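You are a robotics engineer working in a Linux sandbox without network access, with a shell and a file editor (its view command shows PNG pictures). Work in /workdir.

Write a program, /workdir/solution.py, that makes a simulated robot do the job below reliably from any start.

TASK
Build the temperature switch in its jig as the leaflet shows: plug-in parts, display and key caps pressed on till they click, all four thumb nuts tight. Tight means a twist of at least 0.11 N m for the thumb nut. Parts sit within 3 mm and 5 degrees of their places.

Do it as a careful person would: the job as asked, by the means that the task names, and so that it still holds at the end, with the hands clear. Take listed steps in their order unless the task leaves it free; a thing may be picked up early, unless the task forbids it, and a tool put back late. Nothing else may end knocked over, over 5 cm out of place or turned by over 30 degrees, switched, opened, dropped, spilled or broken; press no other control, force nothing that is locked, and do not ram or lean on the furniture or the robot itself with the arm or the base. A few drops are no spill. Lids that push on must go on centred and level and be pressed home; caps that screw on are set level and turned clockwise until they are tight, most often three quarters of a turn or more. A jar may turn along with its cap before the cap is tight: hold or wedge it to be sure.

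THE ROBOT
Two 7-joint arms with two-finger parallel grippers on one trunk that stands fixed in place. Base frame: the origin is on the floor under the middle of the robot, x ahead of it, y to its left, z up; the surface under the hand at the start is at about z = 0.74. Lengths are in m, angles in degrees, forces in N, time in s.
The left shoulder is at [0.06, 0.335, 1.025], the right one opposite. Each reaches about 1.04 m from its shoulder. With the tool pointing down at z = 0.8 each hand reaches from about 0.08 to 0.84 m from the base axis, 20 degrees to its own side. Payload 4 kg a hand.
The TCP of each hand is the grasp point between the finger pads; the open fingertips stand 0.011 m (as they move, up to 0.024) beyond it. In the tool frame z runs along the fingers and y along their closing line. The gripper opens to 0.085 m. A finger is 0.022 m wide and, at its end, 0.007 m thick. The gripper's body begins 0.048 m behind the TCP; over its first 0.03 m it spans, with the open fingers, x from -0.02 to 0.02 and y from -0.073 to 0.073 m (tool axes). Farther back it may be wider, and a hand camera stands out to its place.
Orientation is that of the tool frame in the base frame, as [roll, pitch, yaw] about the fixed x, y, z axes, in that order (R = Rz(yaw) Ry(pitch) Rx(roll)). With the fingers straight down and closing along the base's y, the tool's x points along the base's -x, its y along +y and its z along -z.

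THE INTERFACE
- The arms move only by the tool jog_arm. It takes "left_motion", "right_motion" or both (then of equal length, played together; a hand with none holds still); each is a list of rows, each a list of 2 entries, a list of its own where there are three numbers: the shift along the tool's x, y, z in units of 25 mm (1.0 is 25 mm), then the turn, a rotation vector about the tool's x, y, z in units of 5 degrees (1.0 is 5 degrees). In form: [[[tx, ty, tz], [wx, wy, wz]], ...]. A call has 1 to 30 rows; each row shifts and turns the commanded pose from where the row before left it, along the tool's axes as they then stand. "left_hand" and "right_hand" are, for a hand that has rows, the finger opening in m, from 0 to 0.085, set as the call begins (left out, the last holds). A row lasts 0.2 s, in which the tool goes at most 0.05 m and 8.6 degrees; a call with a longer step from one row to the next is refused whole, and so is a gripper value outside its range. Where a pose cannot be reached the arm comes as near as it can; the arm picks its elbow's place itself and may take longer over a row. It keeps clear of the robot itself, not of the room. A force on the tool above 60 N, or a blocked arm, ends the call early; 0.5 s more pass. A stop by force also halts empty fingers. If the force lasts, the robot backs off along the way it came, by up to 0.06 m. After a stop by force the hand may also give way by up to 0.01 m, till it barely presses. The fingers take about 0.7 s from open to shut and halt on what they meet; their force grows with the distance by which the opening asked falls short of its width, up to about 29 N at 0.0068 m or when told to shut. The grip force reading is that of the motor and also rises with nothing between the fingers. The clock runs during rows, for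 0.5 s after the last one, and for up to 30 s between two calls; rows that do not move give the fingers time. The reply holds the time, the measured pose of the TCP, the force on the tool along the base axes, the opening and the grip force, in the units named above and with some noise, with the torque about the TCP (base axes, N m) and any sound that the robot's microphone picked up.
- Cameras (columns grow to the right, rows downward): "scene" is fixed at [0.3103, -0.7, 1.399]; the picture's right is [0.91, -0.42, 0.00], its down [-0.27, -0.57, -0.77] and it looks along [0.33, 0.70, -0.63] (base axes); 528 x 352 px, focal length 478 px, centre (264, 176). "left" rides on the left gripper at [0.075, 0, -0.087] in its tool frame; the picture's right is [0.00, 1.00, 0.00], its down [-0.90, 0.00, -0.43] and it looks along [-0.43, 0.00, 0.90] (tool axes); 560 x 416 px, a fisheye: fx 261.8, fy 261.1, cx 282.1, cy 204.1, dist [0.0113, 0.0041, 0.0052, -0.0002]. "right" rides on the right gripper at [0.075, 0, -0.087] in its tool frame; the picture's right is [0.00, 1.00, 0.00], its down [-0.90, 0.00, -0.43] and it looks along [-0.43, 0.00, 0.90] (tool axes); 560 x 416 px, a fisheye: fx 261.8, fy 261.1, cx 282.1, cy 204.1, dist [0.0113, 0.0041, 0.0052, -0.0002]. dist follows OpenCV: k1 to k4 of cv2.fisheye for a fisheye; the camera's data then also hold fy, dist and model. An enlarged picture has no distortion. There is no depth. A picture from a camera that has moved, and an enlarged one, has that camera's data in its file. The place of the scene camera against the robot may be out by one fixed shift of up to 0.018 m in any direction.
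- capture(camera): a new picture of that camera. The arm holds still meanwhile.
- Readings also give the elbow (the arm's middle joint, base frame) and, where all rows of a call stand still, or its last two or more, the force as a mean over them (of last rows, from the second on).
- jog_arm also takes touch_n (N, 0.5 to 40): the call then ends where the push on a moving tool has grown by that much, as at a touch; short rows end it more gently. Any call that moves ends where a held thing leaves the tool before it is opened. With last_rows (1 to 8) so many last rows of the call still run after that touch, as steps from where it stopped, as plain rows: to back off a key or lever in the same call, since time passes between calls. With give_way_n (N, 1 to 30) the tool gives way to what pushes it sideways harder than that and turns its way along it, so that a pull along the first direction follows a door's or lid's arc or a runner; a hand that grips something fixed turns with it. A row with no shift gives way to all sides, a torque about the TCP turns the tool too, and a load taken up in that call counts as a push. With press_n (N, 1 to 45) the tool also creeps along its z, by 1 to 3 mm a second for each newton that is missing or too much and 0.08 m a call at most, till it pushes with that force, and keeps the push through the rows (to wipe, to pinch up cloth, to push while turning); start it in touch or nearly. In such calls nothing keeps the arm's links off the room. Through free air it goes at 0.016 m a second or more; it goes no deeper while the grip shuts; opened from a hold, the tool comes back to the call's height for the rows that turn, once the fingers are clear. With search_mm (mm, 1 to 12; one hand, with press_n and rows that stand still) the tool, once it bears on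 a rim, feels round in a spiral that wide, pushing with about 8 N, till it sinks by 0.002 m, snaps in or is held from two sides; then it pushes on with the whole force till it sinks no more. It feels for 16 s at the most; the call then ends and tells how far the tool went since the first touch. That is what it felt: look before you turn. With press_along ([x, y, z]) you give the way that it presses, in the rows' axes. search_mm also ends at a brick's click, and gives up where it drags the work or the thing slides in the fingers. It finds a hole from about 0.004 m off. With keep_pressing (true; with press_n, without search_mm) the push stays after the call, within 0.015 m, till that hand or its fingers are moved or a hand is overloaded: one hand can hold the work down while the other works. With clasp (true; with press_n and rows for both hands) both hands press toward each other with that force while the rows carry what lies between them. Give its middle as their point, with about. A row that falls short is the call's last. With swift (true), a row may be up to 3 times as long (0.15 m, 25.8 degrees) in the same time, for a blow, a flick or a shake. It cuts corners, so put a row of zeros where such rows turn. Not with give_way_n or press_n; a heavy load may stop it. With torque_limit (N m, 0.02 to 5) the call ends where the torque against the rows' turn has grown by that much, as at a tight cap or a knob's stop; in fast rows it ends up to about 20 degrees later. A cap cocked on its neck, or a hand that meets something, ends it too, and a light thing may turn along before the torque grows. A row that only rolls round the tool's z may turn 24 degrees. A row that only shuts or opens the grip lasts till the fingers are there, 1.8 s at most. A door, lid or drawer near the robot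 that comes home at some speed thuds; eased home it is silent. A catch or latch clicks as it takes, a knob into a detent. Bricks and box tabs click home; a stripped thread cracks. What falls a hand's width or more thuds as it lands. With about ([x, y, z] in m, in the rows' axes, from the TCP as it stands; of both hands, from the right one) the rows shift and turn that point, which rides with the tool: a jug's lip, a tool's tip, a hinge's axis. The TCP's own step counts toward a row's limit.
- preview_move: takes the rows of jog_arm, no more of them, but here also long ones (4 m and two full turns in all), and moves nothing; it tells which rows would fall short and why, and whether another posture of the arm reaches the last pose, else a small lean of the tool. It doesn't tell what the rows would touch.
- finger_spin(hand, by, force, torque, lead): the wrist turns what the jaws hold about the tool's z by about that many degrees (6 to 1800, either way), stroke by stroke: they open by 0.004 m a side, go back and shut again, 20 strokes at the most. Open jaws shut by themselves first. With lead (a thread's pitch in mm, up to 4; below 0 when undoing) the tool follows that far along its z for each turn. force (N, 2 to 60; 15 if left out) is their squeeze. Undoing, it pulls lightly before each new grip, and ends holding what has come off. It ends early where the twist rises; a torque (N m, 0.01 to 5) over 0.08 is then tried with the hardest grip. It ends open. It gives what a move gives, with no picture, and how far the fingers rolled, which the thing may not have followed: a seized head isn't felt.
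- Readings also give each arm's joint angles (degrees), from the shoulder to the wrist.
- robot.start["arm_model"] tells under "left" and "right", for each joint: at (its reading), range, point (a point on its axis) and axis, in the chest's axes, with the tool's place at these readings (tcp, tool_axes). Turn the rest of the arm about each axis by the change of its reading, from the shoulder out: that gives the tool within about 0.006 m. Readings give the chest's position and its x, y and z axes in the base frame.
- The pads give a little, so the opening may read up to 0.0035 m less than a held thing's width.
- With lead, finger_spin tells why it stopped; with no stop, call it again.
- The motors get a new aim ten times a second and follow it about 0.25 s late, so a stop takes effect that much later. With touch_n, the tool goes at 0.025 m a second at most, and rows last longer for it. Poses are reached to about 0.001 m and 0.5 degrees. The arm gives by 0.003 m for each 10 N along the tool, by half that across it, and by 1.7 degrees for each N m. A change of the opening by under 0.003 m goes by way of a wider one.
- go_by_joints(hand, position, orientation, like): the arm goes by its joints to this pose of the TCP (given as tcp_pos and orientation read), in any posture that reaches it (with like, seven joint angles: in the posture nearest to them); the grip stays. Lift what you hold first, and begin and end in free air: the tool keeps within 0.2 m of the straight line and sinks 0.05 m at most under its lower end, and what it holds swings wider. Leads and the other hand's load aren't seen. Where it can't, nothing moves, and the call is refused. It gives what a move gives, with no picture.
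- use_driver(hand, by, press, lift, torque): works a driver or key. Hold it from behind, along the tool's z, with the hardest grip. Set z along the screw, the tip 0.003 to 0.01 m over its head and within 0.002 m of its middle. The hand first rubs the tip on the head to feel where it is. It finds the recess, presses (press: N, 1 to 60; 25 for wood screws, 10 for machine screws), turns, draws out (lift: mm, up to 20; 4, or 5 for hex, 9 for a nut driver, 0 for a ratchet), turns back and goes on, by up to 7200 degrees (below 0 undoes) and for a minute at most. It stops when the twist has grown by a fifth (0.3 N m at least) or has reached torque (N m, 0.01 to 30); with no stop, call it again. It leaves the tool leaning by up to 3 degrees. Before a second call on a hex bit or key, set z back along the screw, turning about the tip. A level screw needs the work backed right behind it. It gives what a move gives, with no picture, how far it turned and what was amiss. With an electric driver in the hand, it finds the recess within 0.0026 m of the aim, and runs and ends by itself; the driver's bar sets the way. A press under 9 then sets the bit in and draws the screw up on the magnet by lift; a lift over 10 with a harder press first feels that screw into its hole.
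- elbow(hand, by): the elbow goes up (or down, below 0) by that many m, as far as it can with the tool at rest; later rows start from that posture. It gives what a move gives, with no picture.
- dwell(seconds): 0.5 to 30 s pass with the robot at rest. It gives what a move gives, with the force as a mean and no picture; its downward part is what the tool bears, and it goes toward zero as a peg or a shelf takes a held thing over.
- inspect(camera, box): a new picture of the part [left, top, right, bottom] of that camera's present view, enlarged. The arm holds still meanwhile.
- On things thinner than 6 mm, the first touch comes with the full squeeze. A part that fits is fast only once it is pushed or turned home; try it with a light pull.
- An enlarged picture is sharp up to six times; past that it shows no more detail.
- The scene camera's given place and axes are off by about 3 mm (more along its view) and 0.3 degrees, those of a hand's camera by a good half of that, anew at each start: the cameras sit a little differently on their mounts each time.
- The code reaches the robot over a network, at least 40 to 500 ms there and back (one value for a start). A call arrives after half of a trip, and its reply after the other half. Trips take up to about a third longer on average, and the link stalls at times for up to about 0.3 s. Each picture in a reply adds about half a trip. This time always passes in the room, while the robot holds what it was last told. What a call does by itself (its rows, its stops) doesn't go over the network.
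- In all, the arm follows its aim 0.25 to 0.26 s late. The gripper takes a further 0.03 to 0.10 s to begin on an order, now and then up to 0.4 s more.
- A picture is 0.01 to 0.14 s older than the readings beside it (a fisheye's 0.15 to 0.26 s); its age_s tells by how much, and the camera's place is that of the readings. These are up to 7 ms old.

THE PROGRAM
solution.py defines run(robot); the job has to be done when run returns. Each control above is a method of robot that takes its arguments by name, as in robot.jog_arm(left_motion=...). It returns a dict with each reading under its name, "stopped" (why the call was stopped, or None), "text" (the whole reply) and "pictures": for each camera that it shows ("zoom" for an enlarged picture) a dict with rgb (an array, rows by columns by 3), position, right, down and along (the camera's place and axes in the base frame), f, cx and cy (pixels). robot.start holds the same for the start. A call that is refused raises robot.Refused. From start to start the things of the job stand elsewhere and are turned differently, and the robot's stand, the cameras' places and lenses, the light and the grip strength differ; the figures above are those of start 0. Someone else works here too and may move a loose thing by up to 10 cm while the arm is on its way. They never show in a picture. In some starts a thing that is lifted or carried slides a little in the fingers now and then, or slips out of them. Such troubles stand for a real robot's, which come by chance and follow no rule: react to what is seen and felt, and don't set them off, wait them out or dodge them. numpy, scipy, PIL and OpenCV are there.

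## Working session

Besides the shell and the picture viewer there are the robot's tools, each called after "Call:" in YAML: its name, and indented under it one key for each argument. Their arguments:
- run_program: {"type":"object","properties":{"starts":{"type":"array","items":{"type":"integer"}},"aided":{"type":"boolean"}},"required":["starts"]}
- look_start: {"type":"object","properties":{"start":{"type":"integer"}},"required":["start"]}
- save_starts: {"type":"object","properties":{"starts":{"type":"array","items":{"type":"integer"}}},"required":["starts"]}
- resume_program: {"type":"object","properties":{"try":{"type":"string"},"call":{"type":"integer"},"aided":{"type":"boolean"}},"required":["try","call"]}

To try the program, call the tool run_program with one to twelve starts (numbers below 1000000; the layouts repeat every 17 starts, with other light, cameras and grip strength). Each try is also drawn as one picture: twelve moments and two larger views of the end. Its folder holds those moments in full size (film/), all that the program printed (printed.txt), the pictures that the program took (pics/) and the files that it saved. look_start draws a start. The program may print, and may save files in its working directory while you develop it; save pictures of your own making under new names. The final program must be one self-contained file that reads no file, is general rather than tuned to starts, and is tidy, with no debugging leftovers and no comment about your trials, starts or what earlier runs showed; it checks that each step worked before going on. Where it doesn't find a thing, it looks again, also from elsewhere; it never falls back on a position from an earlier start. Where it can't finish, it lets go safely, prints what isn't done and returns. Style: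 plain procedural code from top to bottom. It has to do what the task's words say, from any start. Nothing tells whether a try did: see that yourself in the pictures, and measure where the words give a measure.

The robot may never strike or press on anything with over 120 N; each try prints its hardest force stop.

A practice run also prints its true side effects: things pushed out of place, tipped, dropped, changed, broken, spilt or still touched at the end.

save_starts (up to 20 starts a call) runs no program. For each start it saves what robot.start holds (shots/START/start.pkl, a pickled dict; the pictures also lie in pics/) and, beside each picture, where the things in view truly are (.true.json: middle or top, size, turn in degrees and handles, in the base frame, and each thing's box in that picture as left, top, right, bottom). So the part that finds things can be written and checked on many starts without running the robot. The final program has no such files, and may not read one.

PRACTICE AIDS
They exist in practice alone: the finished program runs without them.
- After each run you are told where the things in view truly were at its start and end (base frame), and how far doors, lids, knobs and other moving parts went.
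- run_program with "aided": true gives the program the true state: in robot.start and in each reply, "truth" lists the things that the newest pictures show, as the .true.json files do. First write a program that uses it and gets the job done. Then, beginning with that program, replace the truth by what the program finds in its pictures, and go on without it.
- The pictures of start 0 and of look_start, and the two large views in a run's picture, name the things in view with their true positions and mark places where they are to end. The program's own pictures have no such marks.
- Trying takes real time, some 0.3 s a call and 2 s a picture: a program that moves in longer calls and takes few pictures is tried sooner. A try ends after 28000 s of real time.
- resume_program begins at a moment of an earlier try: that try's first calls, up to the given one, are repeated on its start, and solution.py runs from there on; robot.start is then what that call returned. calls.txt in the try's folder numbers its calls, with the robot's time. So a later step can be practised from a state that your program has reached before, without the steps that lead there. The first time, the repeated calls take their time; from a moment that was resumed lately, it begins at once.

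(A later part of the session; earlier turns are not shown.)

View /tmp/a.png

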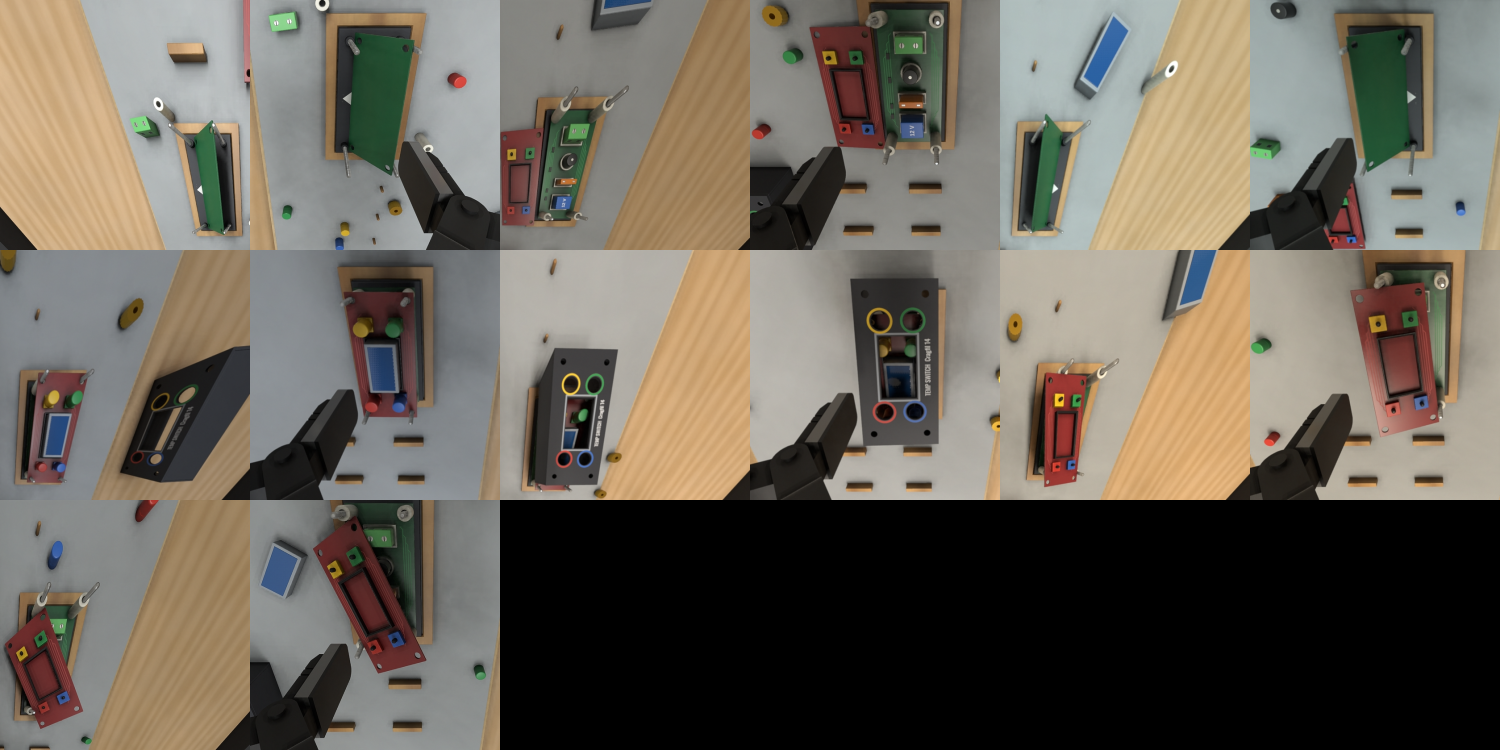

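```bash
cd /workdir; wc -l src/*.py; cat src/a_*.py src/b_*.py
```

```text
  231 src/a_motion.py
  137 src/b_models.py
  242 src/c_vision.py
  169 src/d_survey.py
  170 src/e_find.py
  192 src/f_grasp.py
  249 src/g_work.py
 1390 total
"""Builds the temperature switch in its jig, step by step as the leaflet shows.

Lengths are in mm and angles in degrees. Poses are 4 x 4 matrices in the base frame. A part's own frame has its origin
in the middle of its foot, X along the case to the right, Y to the back and Z up.
"""
from itertools import product
from types import SimpleNamespace

import cv2
import numpy as np
from scipy.optimize import least_squares
from scipy.spatial.transform import Rotation

SIDE = {'left': 1, 'right': -1}
X, Y, Z = np.eye(3)
DOWN = np.diag([-1., 1., -1., 1.])
STILL = [[0, 0, 0], [0, 0, 0]]
UPPER_ARM, FOREARM, WRIST_TO_TCP, LONGEST_REACH = 420.8, 314.4, 309.5, 727
PARKED, PARKED_JOINTS = np.array([430, 400, 1020]), [-20, 12, -12, 98, 2, 70, 98]
S = SimpleNamespace()


# ---------------------------------------------------------------- poses

def unit(v):
    return v / np.maximum(np.linalg.norm(v, axis=-1, keepdims=True), 1e-9)


def shift(*v):
    pose = np.eye(4)
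    pose[:3, 3] = np.hstack(v)
    return pose


def turn(rotation_vector):
    pose = np.eye(4)
    pose[:3, :3] = cv2.Rodrigues(np.radians(np.asarray(rotation_vector, float)))[0]
    return pose


def inverse(pose):
    return np.linalg.inv(pose)


def carry(pose, points):
    return np.asarray(points, float) @ pose[:3, :3].T + pose[:3, 3]


def placed(position, pose):
    """The orientation of pose at another position."""
    return shift(position - pose[:3, 3]) @ pose


def rotation_of(pose):
    return np.degrees(Rotation.from_matrix(pose[:3, :3]).as_rotvec())


def angle_between(a, b):
    return np.degrees(np.arccos(np.clip(np.dot(unit(a), unit(b)), -1, 1)))


def swing(a, b):
    """The shortest rotation vector that takes direction a to direction b."""
    return unit(np.cross(a, b)) * angle_between(a, b)


def pointing_down(position, yaw):
    return shift(position) @ turn(Z * yaw) @ DOWN


# ---------------------------------------------------------------- arms

def tool(hand):
    pose = shift(np.array(S.reply[hand + '_tcp_pos']) * 1000)
    pose[:3, :3] = Rotation.from_euler('xyz', S.reply[hand + '_orientation'], degrees=True).as_matrix()
    return pose


def opening(hand):
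    return S.reply[hand + '_opening'] * 1000


def tip_length(width):
    """How far the fingertips stand beyond the TCP at this opening."""
    return np.interp(width, [0, 24, 38, 51, 70, 85], [24.0, 23.9, 22.6, 20.6, 16.3, 11.0])


def shoulder(hand):
    return np.array([60, 335 * SIDE[hand], 1025.])


def posture(hand, poses, swivel=30):
    """Distance from shoulder to wrist, bend of the wrist and roll of the hand, for one pose or a stack of them."""
    arm = poses[..., :3, 3] - WRIST_TO_TCP * poses[..., :3, 2] - shoulder(hand)
    reach = np.linalg.norm(arm, axis=-1, keepdims=True)
    along = arm / reach
    across = unit(np.cross(Z, along))
    outward = np.cos(np.radians(swivel)) * np.cross(along, across) + np.sin(np.radians(swivel)) * SIDE[hand] * across
    part = np.minimum((reach ** 2 + UPPER_ARM ** 2 - FOREARM ** 2) / (2 * reach), UPPER_ARM)
    forearm = unit(arm - part * along - np.sqrt(UPPER_ARM ** 2 - part ** 2) * outward)
    x, y, z = np.einsum('...ij,...i->j...', poses[..., :3, :3], forearm)
    return reach[..., 0], np.degrees(np.arccos(z)), -np.degrees(np.arctan2(SIDE[hand] * y, x))


def reachable(hand, poses):
    """Whether the arm gets there clear of its joint limits, the trunk and the other hand, wherever it puts its elbow."""
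    x, y, _ = np.moveaxis(poses[..., :3, 3] - WRIST_TO_TCP * poses[..., :3, 2], -1, 0)
    good = (x > 290) & (SIDE[hand] * y > -260) & (np.hypot(x - PARKED[0], SIDE[hand] * y + PARKED[1]) > 230)
    for swivel in (10, 60):
        reach, bend, roll = posture(hand, poses, swivel)
        good = good & (reach < LONGEST_REACH) & (reach > 420) & (bend > 22) & (bend < 110) & (abs(roll) < 158)
    return good


def lean_and_yaw(pose):
    lean = swing(-Z, pose[:3, 2])
    upright = turn(-lean) @ pose
    return lean, np.degrees(np.arctan2(-upright[1, 0], -upright[0, 0]))


def rows_between(hand, start, goal, step):
    """Rows of jog_arm along a straight line, easing in and out; the hand rolls the way round that its last joint allows."""
    (lean, yaw), (goal_lean, goal_yaw) = lean_and_yaw(start), lean_and_yaw(goal)
    way, roll = goal[:3, 3] - start[:3, 3], (goal_yaw - yaw + 180) % 360 - 180
    if abs(roll) > 25:
        by_joint = SIDE[hand] * (posture(hand, start)[2] - posture(hand, goal)[2])
        roll += 360 * round((by_joint - roll) / 360)
    size = max(np.linalg.norm(way) / step, (abs(roll) + np.linalg.norm(goal_lean - lean)) / 8.3)
    if size < 1e-4:
        return []
    count = int(size) + 3 if size > 0.1 else 1
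    pace = np.minimum(np.minimum(np.arange(count) + 1, count - np.arange(count)), 3)
    rows, last = [], start
    for t in np.cumsum(pace) / pace.sum():
        pose = shift(start[:3, 3] + way * t) @ turn(lean + (goal_lean - lean) * t) @ turn(Z * (yaw + roll * t)) @ DOWN
        change, last = inverse(last) @ pose, pose
        rows.append([(change[:3, 3] / 25).tolist(), (rotation_of(change) / 5).tolist()])
    return rows


def jog(hand, rows, width=None, **options):
    """Plays the rows and tells whether they ran to their end."""
    if width is not None:
        options[hand + '_hand'] = float(np.clip(width, 0, 85)) / 1000
    for first in range(0, len(rows), 30):
        S.reply = S.robot.jog_arm(**{hand + '_motion': rows[first:first + 30]}, **options)
        S.clicked |= any(sound in str(S.reply.get('heard')) for sound in ('snap', 'click'))
        if S.reply['stopped']:
            break
    if S.reply['stopped'] or 'press_n' in options:
        S.aim[hand] = tool(hand)
    return not S.reply['stopped']


def move(hand, *goals, step=45, rest=1, width=None, **options):
    """Goes through the poses in straight lines and tells whether the last one was reached."""
    rows, last = [], S.aim[hand]
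    for goal in goals:
        rows, last = rows + rows_between(hand, last, goal, step), goal
    if not jog(hand, rows + [STILL] * rest, width, **options):
        return False
    error = inverse(last) @ tool(hand)
    arrived = np.linalg.norm(error[:3, 3]) < 6 and np.linalg.norm(rotation_of(error)) < 3
    S.aim[hand] = last @ shift(0.3 * error[:3, 3]) @ turn(0.3 * rotation_of(error)) if arrived else tool(hand)
    return arrived


def settle(hand, goal, within):
    """Corrects what the joints' friction leaves: a sideways error, or too deep a reach."""
    for _ in range(6):
        error = (inverse(goal) @ tool(hand))[:3, 3]
        if np.linalg.norm(error[:2]) < within and error[2] < 0.9 or not move(hand, goal @ shift(-0.3 * error), rest=2, touch_n=4):
            return


def above(pose, hang=25):
    """Backed off steeply till a load that hangs that far under the TCP clears the studs."""
    aside = -pose[:2, 2] / max(-pose[2, 2], 2 * np.linalg.norm(pose[:2, 2]))
    return shift(np.array([*aside, 1]) * max(0, S.mat + 66 + hang - pose[2, 3])) @ pose


def hang_of(pose):
    if S.held is None:
        return 25
    return max(25, pose[2, 3] - carry(pose @ S.held.pose, corners_of(S.held.part))[:, 2].min())


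def drawn_in(hand, pose):
    """Drawn toward the robot till it is within reach and the hand can turn there, clear of leaflet and bins."""
    for _ in range(40):
        if posture(hand, pose)[0] < LONGEST_REACH and (map_at(S.wall_distance, pose[:3, 3]) > 85 or pose[2, 3] > S.mat + 200):
            break
        pose = shift(5 * unit(np.array([500, 100 * SIDE[hand]]) - pose[:2, 3]), 0) @ pose
    return pose


def park(hand):
    """Takes the hand out of the way and leaves the arm in a posture from which it reaches its side of the table."""
    start = above(S.aim[hand])
    high = placed(np.maximum(drawn_in(hand, start)[:3, 3], [0, -1000, S.mat + 170]), start)
    rest = pointing_down(PARKED * [1, SIDE[hand], 1], 90 * SIDE[hand])
    arrived = move(hand, start, high, rest) or S.reply['stopped'] and move(hand, above(S.aim[hand]), high, rest)
    if arrived and abs(np.subtract(S.reply[hand + '_joint angles'], PARKED_JOINTS)).max() < 60:
        return
    try:
        S.reply = S.robot.go_by_joints(hand=hand, position=(rest[:3, 3] / 1000).tolist(), like=PARKED_JOINTS,
                                       orientation=Rotation.from_matrix(rest[:3, :3]).as_euler('xyz', degrees=True).tolist())
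    except S.robot.Refused:
        print('The', hand, 'arm cannot get out of the way.')
    S.aim[hand] = tool(hand)


def travel(hand, goal, rest=1, width=None):
    """Up, across and gently down to the goal. An arm that falls short tries once more from its resting posture."""
    for again in (False, True):
        if again:
            park(hand)
        start, end = (above(pose, hang_of(pose)) for pose in (S.aim[hand], goal))
        low = end[2, 3] > goal[2, 3]
        arrived = move(hand, start, drawn_in(hand, start), drawn_in(hand, end), end, rest=1 if low else rest, width=width)
        arrived = arrived and (not low or move(hand, goal, step=10, rest=rest, touch_n=5))
        if arrived or S.reply['stopped']:
            break
    return arrived


def take_turn(hand):
    """Only one hand at a time is over the table."""
    if S.working not in (hand, None):
        park(S.working)
    S.working = hand


# ---------------------------------------------------------------- shapes of the parts
# An edge sample is a row: point, direction, the normals of the two faces that meet there, radius of the rounding, length.

SQUARE = ((-1, -1), (1, -1), (1, 1), (-1, 1))


def line(start, end, normal_a=Z, normal_b=Z, radius=0.0):
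    start, end = np.array(start, float), np.array(end, float)
    length = np.linalg.norm(end - start)
    count = int(np.clip(length / 1.2, 2, 14))
    return [[*(start + (end - start) * (i + 0.5) / count), *unit(end - start), *normal_a, *normal_b, radius, length / count]
            for i in range(count)]


def ring(x, y, z, diameter, normal=Z, rounding=None):
    """A printed circle or a hole; with a rounding, the rim of a cylinder."""
    count = int(np.clip(diameter * 2.6, 8, 28))
    inset = rounding or 0
    spokes = [np.array([np.cos(a), np.sin(a), 0]) for a in np.arange(count) * 2 * np.pi / count]
    return [[*([x, y, z] + spoke * (diameter / 2 - inset) - normal * inset), *np.cross(Z, spoke), *normal,
             *(spoke if rounding else normal), inset, np.pi * diameter / count] for spoke in spokes]


def polygon(corners, normal=Z):
    return [row for a, b in zip(corners, corners[1:] + corners[:1]) for row in line(a, b, normal, normal)]


def rectangle(x, y, z, length, width, normal=Z):
    return polygon([(x + i * length / 2, y + j * width / 2, z) for i, j in SQUARE], normal)


def shaft(x, y, low, high, diameter):
    """The two sides of a cylinder, wherever it is seen from."""
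    return line((x, y, low), (x, y, high), 0 * Z, 0 * Z, diameter / 2) + line((x, y, high), (x, y, low), 0 * Z, 0 * Z, diameter / 2)


def block(size, rounding=0.5):
    half, rows = np.array(size) / 2 - rounding, []
    for (along, a, b), i, j in product(((X, Y, Z), (Y, Z, X), (Z, X, Y)), (1, -1), (1, -1)):
        middle = Z * size[2] / 2 + (i * a + j * b) * half
        rows += line(middle - along * half, middle + along * half, i * a, j * b, rounding)
    return rows


def cylinder(size, rounding=0.5):
    return shaft(0, 0, rounding, size[2] - rounding, size[0]) + ring(0, 0, size[2], size[0], Z, rounding) + ring(0, 0, 0, size[0], -Z, rounding)


def model(colour, area, size, shape, marks=(), rounding=0.5, **traits):
    """area: of its patch of colour from above. tips: height of the fingertips over its foot when it is fitted.
    spots: points and their colours. either_way: may be fitted turned end for end. reversible: also upside down.
    raised: heights over the ground at which to look for its foot. lettering: pale strokes on its top."""
    usual = dict(colour=colour, area=area, size=np.array(size, float), round=shape is cylinder, large=size[0] > 100,
                 edges=np.array((shape(size, rounding) if shape else []) + list(marks)),
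                 spots=[(np.array(size) * (0.25 * i, 0.25 * j, 0.6), colour) for i, j in SQUARE],
                 either_way=shape is cylinder, reversible=False, raised=(0,), lettering=[])
    return SimpleNamespace(**{**usual, **traits})


def corners_of(part):
    return np.array(list(product((-0.5, 0.5), (-0.5, 0.5), (0, 1)))) * part.size


def middle_of(part, pose):
    return carry(pose, Z * part.size[2] / 2)


def at_each(places, make):
    return [row for x, y in places for row in make(x, y)]


STUDS = [(52, 20.5), (-52, -20.5), (-52, 20.5), (52, -20.5)]
STUD_TOP = 46.15
KEYS = {'green': (34, -11.5), 'yellow': (34, 11.5), 'blue': (-34, -11.5), 'red': (-34, 11.5)}
BOARD = (rectangle(0, 0, 1.6, 115.8, 50.85) + rectangle(0, 0, 0, 115.8, 50.85, -Z)
         + at_each(STUDS, lambda x, y: ring(x, y, 1.6, 5.25) + ring(x, y, 0, 5.25, -Z)))

MODELS = {
    'jig': model('dark', 7500, (144.7, 79.8, STUD_TOP), None,
                 rectangle(0, 0, -1.6, 144.7, 79.8) + polygon([(-8.7, -13.85, 0.4), (0, -24.6, 0.4), (8.7, -13.85, 0.4)])
                 + at_each(STUDS, lambda x, y: shaft(x, y, 8, 44, 4) + ring(x, y, STUD_TOP, 1.9)),
                 spots=[((0, -18, 0), 'white'), ((0, 18, 0), 'dark'), ((0, 35, -2), 'wood')], raised=(3, 6, 9)),
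    'studs': model(None, 0, (108, 45, STUD_TOP), None, at_each(STUDS, lambda x, y: shaft(x, y, 32, 44, 4) + ring(x, y, STUD_TOP, 1.9))),
    'power board': model('green', 6300, (115.8, 50.85, 1.6), None,
                         BOARD + rectangle(-35, 0, 6.55, 20.35, 23.85) + rectangle(-11, 0, 6.55, 10.45, 23.85)
                         + ring(11, 0, 6.55, 17.35) + rectangle(35, 0, 6.55, 16.9, 24.85),
                         spots=[((30 * i, 19 * j, 1.6), 'green') for i, j in SQUARE], tips=-2.5, raised=(0, 9, 12)),
    'display board': model('red', 6300, (115.8, 50.85, 1.6), None,
                           BOARD + rectangle(0, 0, 5.8, 48.65, 28.7)
                           + at_each(KEYS.values(), lambda x, y: rectangle(x, y, 4.9, 10.95, 10.95)),
                           spots=[((x + 3.8 * i, y + 3.8 * j, 4.9), colour) for colour, (x, y) in KEYS.items() for i, j in SQUARE],
                           tips=-2.5, raised=(0, 9, 12)),
    'cover': model('dark', 10500, (124, 59, 41.05), block,
                   rectangle(0, 0, 41.1, 51.4, 31.5) + at_each(STUDS, lambda x, y: ring(x, y, 41.05, 4.75))
                   + at_each(KEYS.values(), lambda x, y: ring(x, y, 41.1, 17.8) + ring(x, y, 41.1, 14.1)),
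                   spots=[((x + 5.65 * i, y + 5.65 * j, 41), colour) for colour, (x, y) in KEYS.items() for i, j in SQUARE],
                   tips=24),
    'connector': model('green', 390, (11.8, 20, 15.9), block,
                       ring(0, 5, 16.05, 3.6) + ring(0, -5, 16.05, 3.6)
                       + at_each(SQUARE, lambda x, y: polygon([(6 * x, 5 * y + 1.8 * i, 9.65 + 2 * j) for i, j in SQUARE], x * X)),
                       0.7, tips=7, either_way=True),
    'buzzer': model('dark', 190, (11.9, 11.9, 15), cylinder, ring(0, 0, 15, 2.5), 0.75, tips=7),
    'fuse': model('orange', 160, (5.7, 19, 18), block, rectangle(0, 6, 18, 1.45, 2.85) + rectangle(0, -6, 18, 1.45, 2.85),
                  1, tips=7.5, either_way=True),
    'relay': model('blue', 400, (15.3, 18.9, 16.7), block, (), 0.9, tips=7,
                   lettering=[[(-4.7, 1), (-3.7, 1.6), (-3.7, -1.4)], [(-4.7, -1.45), (0, -1.45)],
                              [(-1.8, 1), (-1, 1.6), (-0.1, 1), (-1.8, -1.2)], [(2.4, 1.6), (3.7, -1.5), (5, 1.6)]]),
    'pillar': model('white', 90, (10, 10, 22), cylinder, ring(0, 0, 22, 4.6) + ring(0, 0, 0, 4.6, -Z), 0.05,
                    spots=[((0, 0, 11), 'pale')], tips=12, reversible=True),
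    'display': model('blue', 800, (44, 24, 11.55), block, rectangle(0, 0, 11.55, 39.05, 19), 0.4, tips=5.7, either_way=True),
    'nut': model('yellow', 205, (15, 15, 11), None,
                 shaft(0, 0, 3, 11, 14.65) + ring(0, 0, 11, 14.65, Z, 0.05) + ring(0, 0, 3, 14.65, -Z, 0.05) + ring(0, 0, 11, 4.25)
                 + ring(0, 0, 0, 9.6, -Z) + ring(0, 0, 0, 4.25, -Z), tips=6, round=True, either_way=True),
    **{colour + ' cap': model(colour, 145, (10.8, 10.8, 11.85), None,
                              shaft(0, 0, 0, 11.2, 10.8) + ring(0, 0, 11.85, 10.8, Z, 0.7) + ring(0, 0, 0, 10.8, -Z, 0.05) + ring(0, 0, 0, 4, -Z),
                              tips=4, round=True, either_way=True) for colour in KEYS},
}


def seat(name, host, x, y, z, entry, closing=0, rests=0):
    """A part's place on its host. entry: how far over that place it first meets the host. closing: turn of the grip.
    rests: how far over that place it comes to rest before it is screwed down."""
    return SimpleNamespace(name=name, host=host, offset=shift(x, y, z) @ turn(Z * closing), entry=entry, rests=rests, clicks='board' in host)


LEAFLET = [
    seat('power board', 'studs', 0, 0, 5, STUD_TOP - 5),
    *[seat(name, 'power board', x, 0, 1.6, 5.1) for name, x in (('connector', 35), ('buzzer', 11), ('fuse', -11), ('relay', -35))],
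    *[seat('pillar', 'studs', x, y, 6.6, STUD_TOP - 6.6, 45 * np.sign(x * y)) for x, y in STUDS],
    seat('display board', 'studs', 0, 0, 28.6, STUD_TOP - 28.6),
    *[seat(colour + ' cap', 'display board', x, y, 5.4, 4, 60 * np.sign(x * y)) for colour, (x, y) in KEYS.items()],
    seat('display', 'display board', 0, 0, 1.6, 4.2),
    seat('cover', 'studs', 0, 0, 0, STUD_TOP),
    *[seat('nut', 'cover', x, y, 41, STUD_TOP - 41, 45 * np.sign(x * y), 4) for x, y in STUDS],
]
```

```bash
cd /workdir; cat src/c_*.py src/d_*.py
```

```text
# ---------------------------------------------------------------- pictures

def stated_camera(picture):
    camera = shift(np.array(picture['position']) * 1000)
    camera[:3, :3] = Rotation.from_matrix(np.array([picture['right'], picture['down'], picture['along']]).T).as_matrix()
    return camera


def view_of(hand, picture):
    """The camera's place is reckoned from the tool's, so that what a hand sees and where it goes agree."""
    camera = placed((tool(hand) @ S.camera_on_tool[hand])[:3, 3], stated_camera(picture))
    tones = np.log(cv2.GaussianBlur(picture['rgb'].astype(np.float32), (0, 0), 0.9) + 12)
    return SimpleNamespace(hand=hand, camera=camera, f=picture['f'], centre=np.array([picture['cx'], picture['cy']]) - 0.5, tones=tones)


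def look(hand, point, radius):
    """An enlarged picture of what lies within radius of the point."""
    ray = carry(inverse(tool(hand) @ S.camera_on_tool[hand]), point)
    middle = np.array([282, 204]) + 262 * np.radians(angle_between(Z, ray)) * unit(ray[:2])
    half = max(46, 262 * np.arctan(radius / np.linalg.norm(ray)))
    middle = np.clip(middle, 10, [550, 406])
    box = np.clip([*(middle - half), *(middle + half)], 0, [560, 416, 560, 416])
    return view_of(hand, S.robot.inspect(camera=hand, box=[int(v) for v in box])['pictures']['zoom'])


def camera_of(view):
    return view.camera @ S.mount[view.hand]


def pixels(view, points, to_camera=None):
    seen = carry(inverse(camera_of(view)) if to_camera is None else to_camera, points)
    return view.centre + view.f * seen[..., :2] / np.maximum(seen[..., 2:], 1)


def sample(view, places):
    places = places.astype(np.float32)
    return cv2.remap(view.tones, places[..., 0], places[..., 1], cv2.INTER_LINEAR, borderMode=cv2.BORDER_REPLICATE)


def in_picture(view, places):
    return ((places > 3) & (places < np.array(view.tones.shape[1::-1]) - 4)).all(-1)


def from_above(view, corner, shape, cell):
    """The picture on a level grid that starts at corner (rows along x, columns along y), and where it has content."""
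    rows, columns = np.indices(shape)
    places = pixels(view, corner + cell * np.stack([rows, columns, 0 * rows], -1))
    blur = 0.4 * cell * view.f / (camera_of(view)[2, 3] - corner[2])
    soft = SimpleNamespace(tones=cv2.GaussianBlur(view.tones, (0, 0), max(blur, 0.3)))
    return sample(soft, places), in_picture(view, places)


def onto_level(view, points, z):
    """Where the camera's rays through the points meet the level z."""
    eye = camera_of(view)[:3, 3]
    return eye + (points - eye) * ((z - eye[2]) / (points[..., 2:] - eye[2]))


def colours(hand, tones, ground_light):
    """Masks of the colours that matter, with the camera's colour cast taken out."""
    red, blue = np.moveaxis(tones[..., ::2] - tones[..., 1:2] - S.cast[hand], -1, 0)
    light = tones.mean(-1) - ground_light
    grey = np.hypot(red, blue) < 0.11
    return {'blue': (blue - red > 0.28) & (blue > 0.11),
            'green': (red + blue < -0.14) & (red < -0.08),
            'red': (red > 0.27) & (blue > -0.45 * red),
            'orange': (red > 0.33) & (blue <= -0.45 * red) & (blue > -2.2 * red),
            'yellow': (blue < np.where(light > 0.25, -0.1, -0.38)) & (red > -0.08) & (blue <= -2.2 * red),
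            'white': grey & (light > 0.14),
            'dark': (np.hypot(red, blue) < 0.17) & (light < -0.42),
            'dim': (np.hypot(red, blue) < 0.14) & (cv2.medianBlur(light.astype(np.float32), 5) < 0.02),
            'grey': grey,
            'pale': (np.hypot(red, blue) < 0.3) & (light > -1),
            'wood': (red > 0.09) & (red < 0.36) & (abs(blue + 1.3 * red) < 0.11)}


# ---------------------------------------------------------------- fitting a shape to pictures

def outline(part, pose, view):
    """The edges that the camera can see: points and directions in the part's frame, and their lengths as seen."""
    point, direction, normal_a, normal_b, radius, length = np.split(part.edges, [3, 6, 9, 12, 13], axis=1)
    ray = unit(carry(inverse(pose), camera_of(view)[:3, 3]) - point)
    facing_a, facing_b = (ray * normal_a).sum(1), (ray * normal_b).sum(1)
    across, outward = np.cross(direction, ray), unit(normal_a + normal_b)
    smooth = ~outward.any(1)
    side = np.where((across * outward).sum(1) < 0, -1, 1)[:, None]
    outward = np.where((smooth | (facing_a * facing_b < 0))[:, None], side * unit(across), outward)
    seen = smooth | (np.maximum(facing_a, facing_b) > 0.15)
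    return (point + radius * outward)[seen], direction[seen], (length[:, 0] * np.linalg.norm(across, axis=1))[seen]


def edge_maps(view, corner, count, cell):
    """How clearly an edge runs through each cell of a level grid, for eight directions."""
    tones, inside = from_above(view, corner, (count, count), cell)
    along_x, along_y = np.gradient(tones, axis=(0, 1))
    slopes = [np.linalg.norm(np.cos(a) * along_y - np.sin(a) * along_x, axis=2) for a in np.arange(8) * np.pi / 8]
    maps = []
    for k, slope in enumerate(slopes):
        sharp = np.maximum(slope - np.maximum(slopes[k - 4], cv2.GaussianBlur(slope, (0, 0), 3)), 0) ** 2
        maps.append(np.where(inside, cv2.dilate(sharp / (sharp + 0.025 ** 2), np.ones((3, 3))) - 0.4, 0).astype(np.float32))
    return maps


def search(part, views, guesses, span):
    """Slides each guess up to span along x and y to where the pictures show its edges best. Best first."""
    cell = max(0.4, part.size.max() / 110)
    middle = np.mean([middle_of(part, pose) for pose in guesses], axis=0)
    steps, margin = int(span / cell), int((0.6 * np.linalg.norm(part.size) + 15) / cell)
    corner = middle - (steps + margin) * cell * (X + Y)
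    maps = [edge_maps(view, corner, 2 * (steps + margin) + 1, cell) for view in views]
    results = []
    for pose in guesses:
        score = np.zeros((2 * steps + 1, 2 * steps + 1), np.float32)
        for view, edges in zip(views, maps):
            points, directions, lengths = outline(part, pose, view)
            start, end = (onto_level(view, carry(pose, p), middle[2]) for p in (points, points + 0.1 * directions))
            kinds = np.round(np.arctan2(*(end - start).T[1::-1]) * 8 / np.pi).astype(int) % 8
            cells = np.clip(np.round((start - corner)[:, :2] / cell).astype(int) - steps, 0, 2 * margin)
            for kind, (i, j), length in zip(kinds.tolist(), cells.tolist(), lengths.tolist()):
                score += length * edges[kind][i:i + len(score), j:j + len(score)]
        best = np.array(np.unravel_index(np.argmax(score), score.shape))
        results.append((score.max(), shift((best - steps) * cell, 0) @ pose))
    return sorted(results, key=lambda result: -result[0])


def match_edges(part, pose, view, reach):
    """Looks across each edge of the model, up to reach, for the nearest clear edge in the picture."""
    points, directions, lengths = outline(part, pose, view)
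    places = pixels(view, carry(pose, points))
    along = unit(pixels(view, carry(pose, points + 0.1 * directions)) - places)
    across = along[:, ::-1] * [-1, 1]
    scale = view.f / np.linalg.norm(camera_of(view)[:3, 3] - middle_of(part, pose))
    width = max(reach * scale, 1.5)
    offsets = np.arange(-round(2 * width) - 3, round(2 * width) + 4) / 2
    profile = sum(sample(view, (places + along * t)[:, None] + across[:, None] * offsets[:, None]) for t in (-2, 0, 2)) / 3
    slope, offsets = np.linalg.norm(profile[:, 2:] - profile[:, :-2], axis=2), offsets[2:-2]
    before, here, after = slope[:, :-2], slope[:, 1:-1], slope[:, 2:]
    clear = here ** 2 / (here ** 2 + 0.02 ** 2) * ((here >= before) & (here > after))
    pick = np.arange(len(points)), np.argmax(clear * here ** 0.5 * np.exp(-(offsets / width) ** 2), axis=1)
    bend = np.minimum((before - 2 * here + after)[pick], -1e-6)
    offset = offsets[pick[1]] + np.clip(0.25 * (before - after)[pick] / bend, -0.25, 0.25)
    lengths = lengths * in_picture(view, places)
    return SimpleNamespace(points=points, found=places + across * offset[:, None], across=across, scale=scale,
                           lengths=lengths, clear=clear[pick], error=offset / scale)


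def nudge(part, pose, change):
    """The pose shifted along the part's axes and turned about its middle."""
    return pose @ shift(Z * part.size[2] / 2 + change[:3]) @ turn(change[3:6]) @ shift(-Z * part.size[2] / 2)


FREE, LEVEL, FLAT = (9, 9, 9, 20, 20, 20), (9, 9, 9, 0, 0, 20), (9, 9, 0, 0, 0, 20)


def fit(part, views, pose, freedom=FREE, reaches=(1.5, 0.8, 0.4, 0.3), calibrate=False):
    """The pose that lays the model's edges on those of the pictures. With calibrate, corrects the cameras' mounts too."""
    hands = list(SIDE) if calibrate else []
    spread = np.hstack([freedom] + [(3, 3, 3, 0.4, 0.4, 0.4)] * len(hands))

    def apply(x):
        change = (x * spread).reshape(-1, 6)
        return nudge(part, start, change[0]), {**S.mount, **{h: shift(c[:3]) @ turn(c[3:]) for h, c in zip(hands, change[1:])}}

    def misfit(x):
        trial, mounts = apply(x)
        errors = [((pixels(v, m.points, inverse(v.camera @ mounts[v.hand]) @ trial) - m.found) * m.across).sum(1) / m.scale
                  for v, m in zip(views, matches)]
        return np.concatenate(errors)

    start, x = pose, np.zeros(len(spread))
    for reach in reaches:
        matches = [match_edges(part, pose, view, reach) for view in views]
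        trust = np.concatenate([m.clear * np.minimum(m.lengths, 2) for m in matches])
        slopes = np.array([misfit(x + 1e-3 * step) - misfit(x - 1e-3 * step) for step in np.eye(len(x))]).T / 2e-3
        for _ in range(4):
            errors = misfit(x)
            weighted = slopes.T * trust / (1 + (errors / (0.3 * reach)) ** 2) / 0.3 ** 2
            x = x - np.linalg.solve(weighted @ slopes + np.eye(len(x)), weighted @ errors + x)
        pose, S.mount = apply(x)
    return pose


def agreement(part, views, pose):
    """Length of the model's edges that the pictures show, and length of all that should be seen."""
    matches = [match_edges(part, pose, view, 0.4) for view in views]
    return (sum(m.lengths @ (m.clear * np.exp(-(m.error / max(0.3, 1.2 / m.scale)) ** 2)) for m in matches),
            sum(m.lengths.sum() for m in matches) + 1e-6)


def share_seen(part, views, pose):
    return np.divide(*agreement(part, views, pose))


def has_colours(part, views, pose):
    """The largest share of the part's spots that show their colour in one picture."""
    shares = []
    for view in views:
        tones = sample(view, pixels(view, carry(pose, [point for point, _ in part.spots]))[None])[0]
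        masks = colours(view.hand, tones, np.percentile(view.tones[::8, ::8].mean(2), 65))
        shares.append(np.mean([masks[colour][i] for i, (_, colour) in enumerate(part.spots)]))
    return max(shares)


def legibility(part, views, pose):
    """Over zero where the pictures show the lettering on the part's top the right way round, under zero where they should but don't."""
    if not part.lettering:
        return 0
    strokes = [np.round(10 * np.array(stroke) + [62, 30]).astype(np.int32) for stroke in part.lettering]
    pattern = cv2.GaussianBlur(cv2.polylines(np.zeros((61, 125), np.float32), strokes, False, 1, 6), (0, 0), 2)
    top = np.stack(np.meshgrid(np.arange(-70, 71) / 10, np.arange(-40, 41) / 10, part.size[2]), -1)[:, :, 0]
    return max([cv2.matchTemplate(sample(view, pixels(view, carry(pose, top))).mean(2), pattern, cv2.TM_CCOEFF_NORMED).max() - 0.5
                for view in views if unit(carry(inverse(pose), camera_of(view)[:3, 3]))[2] > 0.25], default=0)


def resting_poses(part, place, levels, lying):
    """The ways in which the part may rest at this place: upright, or else on any other face."""
    faces = [0 * X]
    if lying:
        faces = [X * 90, X * 180] if part.round else [X * 90, X * -90, Y * 90, Y * -90, X * 180]
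    poses = []
    for face, level in product(faces, levels):
        height = abs(turn(face)[2, :3]) @ part.size / 2
        yaws = [0] if part.round and face[0] != 90 else np.arange(0, 360, 6 if part.size.max() < 30 else 4)
        poses += [shift(place[:2], level + height) @ turn(Z * yaw) @ turn(face) @ shift(-Z * part.size[2] / 2) for yaw in yaws]
    return poses


def best_fit(part, views, guesses, span, freedom=FREE):
    """Refines the best few guesses, each also turned end for end. Gives merit, share of edges seen and pose."""
    tried, results = [], []
    for _, pose in search(part, views, guesses, span):
        if len(tried) < 5 and all(abs(pose - other)[:3, :3].max() > 0.3 or abs(pose - other).max() > 3 for other in tried):
            tried.append(pose)
            pose = fit(part, views, pose, freedom, np.array([5, 3.5, 2, 1, 0.8]) * max(0.4, part.size.max() / 150))
            for flip in [0 * Z] + ([] if part.round else [Z * 180]) + ([X * 180, Y * 180] if freedom == FREE and not part.large else []):
                twin = fit(part, views, nudge(part, pose, np.hstack([0 * Z, flip])), freedom, (0.4, 0.3))
                shown, expected = agreement(part, views, twin)
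                if has_colours(part, views, twin) >= 0.5:
                    results.append((shown - 0.4 * expected + 80 * legibility(part, views, twin), shown / expected, twin))
    return max(results, key=lambda result: result[0], default=(-np.inf, 0, guesses[0]))


# ---------------------------------------------------------------- survey of the table

MAP_CORNER, MAP_SHAPE, UNSEEN = np.array([300., -580.]), (700, 1160), 55
MAT_THICKNESS, BASE_OVER_MAT = 11, 6
BLOB_COLOURS = ('blue', 'green', 'red', 'orange', 'yellow', 'white', 'dark', 'wood')


def disc(radius):
    return cv2.getStructuringElement(cv2.MORPH_ELLIPSE, (2 * radius + 1, 2 * radius + 1))


def opened(mask, radius):
    return cv2.morphologyEx(mask.astype(np.uint8), cv2.MORPH_OPEN, disc(radius))


def painted(heights, points, value):
    """Raises the map to value within the convex outline of the points."""
    hull = cv2.convexHull(np.round((points[:, :2] - MAP_CORNER)[:, ::-1] * 16).astype(np.int32))
    return np.maximum(heights, cv2.fillConvexPoly(np.zeros_like(heights), hull, float(value), shift=4))


def map_at(grid, points):
    cells = np.clip(np.round(points[..., :2] - MAP_CORNER).astype(int), 0, np.array(MAP_SHAPE) - 1)
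    return grid[cells[..., 0], cells[..., 1]]


def overview(offset=(0, 0)):
    """Eight pictures that cover the table between them."""
    views = []
    for hand in sorted(SIDE, key=lambda h: h != S.working):
        take_turn(hand)
        for y in (70 + offset[1], 300 + offset[1]):
            travel(hand, pointing_down([650 + offset[0], SIDE[hand] * (y + 75), 1010], 90 * SIDE[hand]), width=85, rest=3)
            views += [look(hand, [x, SIDE[hand] * (y + 40), S.mat], 158) for x in (540, 765)]
    return views


def chart(views):
    """Finds the mat, the tall things beside it and the patches of colour that may be parts."""
    flats = [from_above(view, np.array([*MAP_CORNER, S.mat]), MAP_SHAPE, 1) for view in views]
    for hand in SIDE:
        tones = np.vstack([flat[inside][::7] for view, (flat, inside) in zip(views, flats) if view.hand == hand])
        chroma = tones[:, ::2] - tones[:, 1:2]
        S.cast[hand] = np.median(chroma[abs(chroma[:, 0] - chroma[:, 1]) < 0.2], axis=0)
    seen = np.any([inside for _, inside in flats], axis=0)
    plain, wood = seen.copy(), np.zeros_like(seen)
    for view, (flat, inside) in zip(views, flats):
        masks = colours(view.hand, flat, 0)
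        smooth = np.hypot(*np.gradient(flat.mean(2))) < 0.035
        plain &= ~inside | masks['grey'] & smooth
        wood |= inside & masks['wood']
    _, labels, stats, _ = cv2.connectedComponentsWithStats(opened(plain, 3))
    plain = labels == 1 + np.argmax(stats[1:, cv2.CC_STAT_AREA])
    centre, size, angle = cv2.minAreaRect(np.argwhere(plain).astype(np.float32))
    rim = cv2.boxPoints((centre, np.array(size) + 7, angle)) + MAP_CORNER
    S.on_mat = painted(np.zeros(MAP_SHAPE, np.float32), rim, 1) > 0
    S.blobs, pale = [], np.zeros_like(seen)
    for view, (flat, inside) in zip(views, flats):
        known = (plain & inside).astype(np.float32)
        light = flat.mean(2)
        weight, total = (cv2.blur(cv2.blur(image, (45, 45)), (45, 45)) for image in (known, known * light))
        usual = (known * light).sum() / max(known.sum(), 1)
        masks = colours(view.hand, flat, (total + 0.02 * usual) / (weight + 0.02))
        ground = inside & (masks['wood'] | S.on_mat & masks['grey'] & ~masks['dark'])
        masks['wood'] = masks['wood'] & (cv2.erode(S.on_mat.astype(np.uint8), disc(7)) > 0)
        pale |= inside & ~masks['dark']
        S.blobs += [blob for colour in BLOB_COLOURS for blob in blobs_in(view, masks[colour] & inside, ground, inside, colour)]
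        shining = opened(sharply_outlined(flat) & masks['dim'], 4) & inside
        S.blobs += [blob for blob in blobs_in(view, shining, ground, inside, 'dark') if likeness(MODELS['buzzer'], blob) > 0.68]
    S.blobs.sort(key=lambda blob: blob.slant)
    S.blobs = [blob for i, blob in enumerate(S.blobs) if not any(
        other.colour == blob.colour and other.view is not blob.view and other.area > 0.5 * blob.area
        and np.linalg.norm(other.place - blob.place) < 3 + 0.7 * other.area ** 0.5 for other in S.blobs[:i])]
    walls = tall_things(seen & ~wood & ~S.on_mat & pale)
    S.wall_distance = cv2.distanceTransform(1 - walls, cv2.DIST_L2, 5) - cv2.distanceTransform(walls, cv2.DIST_L2, 5)
    S.chart_is_new = True


def tall_things(mask):
    """The large areas of the mask, with their holes and bays filled."""
    walls = np.zeros(MAP_SHAPE, np.uint8)
    for contour in cv2.findContours(opened(mask, 6), cv2.RETR_EXTERNAL, cv2.CHAIN_APPROX_SIMPLE)[0]:
        area, hull = cv2.contourArea(contour), cv2.convexHull(contour)
        if area > 4000:
            cv2.fillPoly(walls, [hull if cv2.contourArea(hull) < 1.5 * area else contour], 1)
    return cv2.morphologyEx(walls, cv2.MORPH_CLOSE, disc(20))


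def sharply_outlined(flat):
    """All but the large smooth areas. Unlike shadows, things have a sharp outline."""
    smooth = np.linalg.norm(np.gradient(flat, axis=(0, 1)), axis=(0, 3)) < 0.075
    _, labels, stats, _ = cv2.connectedComponentsWithStats(smooth.astype(np.uint8), connectivity=4)
    return ~smooth | (stats[labels, cv2.CC_STAT_AREA] < 400)


def blobs_in(view, mask, ground, inside, colour):
    """Patches of the mask that have mat or table round most of them."""
    mask = opened(cv2.morphologyEx(mask.astype(np.uint8), cv2.MORPH_CLOSE, disc(1)), 1)
    blobs = []
    for contour in cv2.findContours(mask, cv2.RETR_EXTERNAL, cv2.CHAIN_APPROX_NONE)[0]:
        hull = cv2.convexHull(contour)[:, 0, ::-1].astype(float)
        area, middle = cv2.contourArea(cv2.convexHull(contour)) + len(contour) / 2, contour[:, 0, ::-1].mean(0)
        edge = contour[:, 0, ::-1] + 0.0
        around = [edge + unit(edge - middle) * distance + MAP_CORNER for distance in (4, 8, 12)]
        grounded = max(map_at(ground, band).sum() / max(map_at(inside, band).sum(), 0.5 * len(band)) for band in around)
        if not {'dark': 100, 'wood': 4}.get(colour, 10) < area < 18000 or grounded < (0.55 if area < 2000 else 0.35):
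            continue
        height = S.mat + {'white': 20, 'wood': 3}.get(colour, 9)
        points = onto_level(view, np.column_stack([hull + MAP_CORNER, np.full(len(hull), S.mat)]), height)
        place = onto_level(view, np.array([*(middle + MAP_CORNER), S.mat]), height)
        slant = angle_between(Z, camera_of(view)[:3, 3] - place) + 90 * (not map_at(inside, around[0]).all())
        blobs.append(SimpleNamespace(colour=colour, place=place, points=points, area=area, slant=slant, view=view))
    return blobs


def likeness(part, blob):
    """The share of the edges of the upright part that the patch's picture shows."""
    if part.large or blob.view is None:
        return 0.7
    return best_fit(part, [blob.view], resting_poses(part, blob.place, [map_at(ground_heights(), blob.place)], False), 7, FLAT)[1]


def encloses(points, point, margin):
    """Whether the point lies within the outline of the points, as seen from above."""
    return cv2.pointPolygonTest(cv2.convexHull(points[:, :2].astype(np.float32)), point[:2].tolist(), True) > -margin


def covers(part, pose, point, margin):
    return encloses(carry(pose, corners_of(part)), point, margin)


def on_jig(point, margin=0):
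    return S.jig is not None and covers(MODELS['jig'], S.jig, point, margin)


def forget(part, pose):
    """Strikes the patches that belong to this part from the chart."""
    S.blobs = [blob for blob in S.blobs
               if blob.area > 4 * part.area or not covers(part, pose, blob.place, 2 if blob.colour == 'wood' else 5)]


def remember(part, pose):
    points = carry(pose, corners_of(part))
    S.blobs.append(SimpleNamespace(colour=part.colour, place=middle_of(part, pose), points=points, area=part.area, view=None))


def ground_heights():
    return np.where(S.on_mat, S.mat, S.mat - MAT_THICKNESS).astype(np.float32)


def obstacle_heights():
    """The height of whatever stands on each square mm."""
    heights = ground_heights() + 3.5 * np.clip(-S.wall_distance, 0, 80)
    heights[:, :UNSEEN] = heights[:, -UNSEEN:] = S.mat + 120
    for blob in S.blobs:
        if not on_jig(blob.place):
            tall = 8 if blob.colour == 'wood' else 50 if blob.colour == 'dark' and blob.area > 2000 else 21
            heights = painted(heights, blob.points, S.mat + tall)
    heights = painted(heights, carry(S.jig, corners_of(MODELS['jig'])), S.jig[2, 3])
    for points in S.left_behind:
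        heights = painted(heights, points, points[:, 2].max())
    for x, y in STUDS:
        heights = painted(heights, carry(S.hosts['studs'], [(x + 2 * i, y + 2 * j, 0) for i, j in SQUARE]), S.jig[2, 3] + STUD_TOP)
    for part, pose in S.built:
        points = carry(pose, corners_of(part))
        heights = painted(heights, points, points[:, 2].max())
    return heights
```

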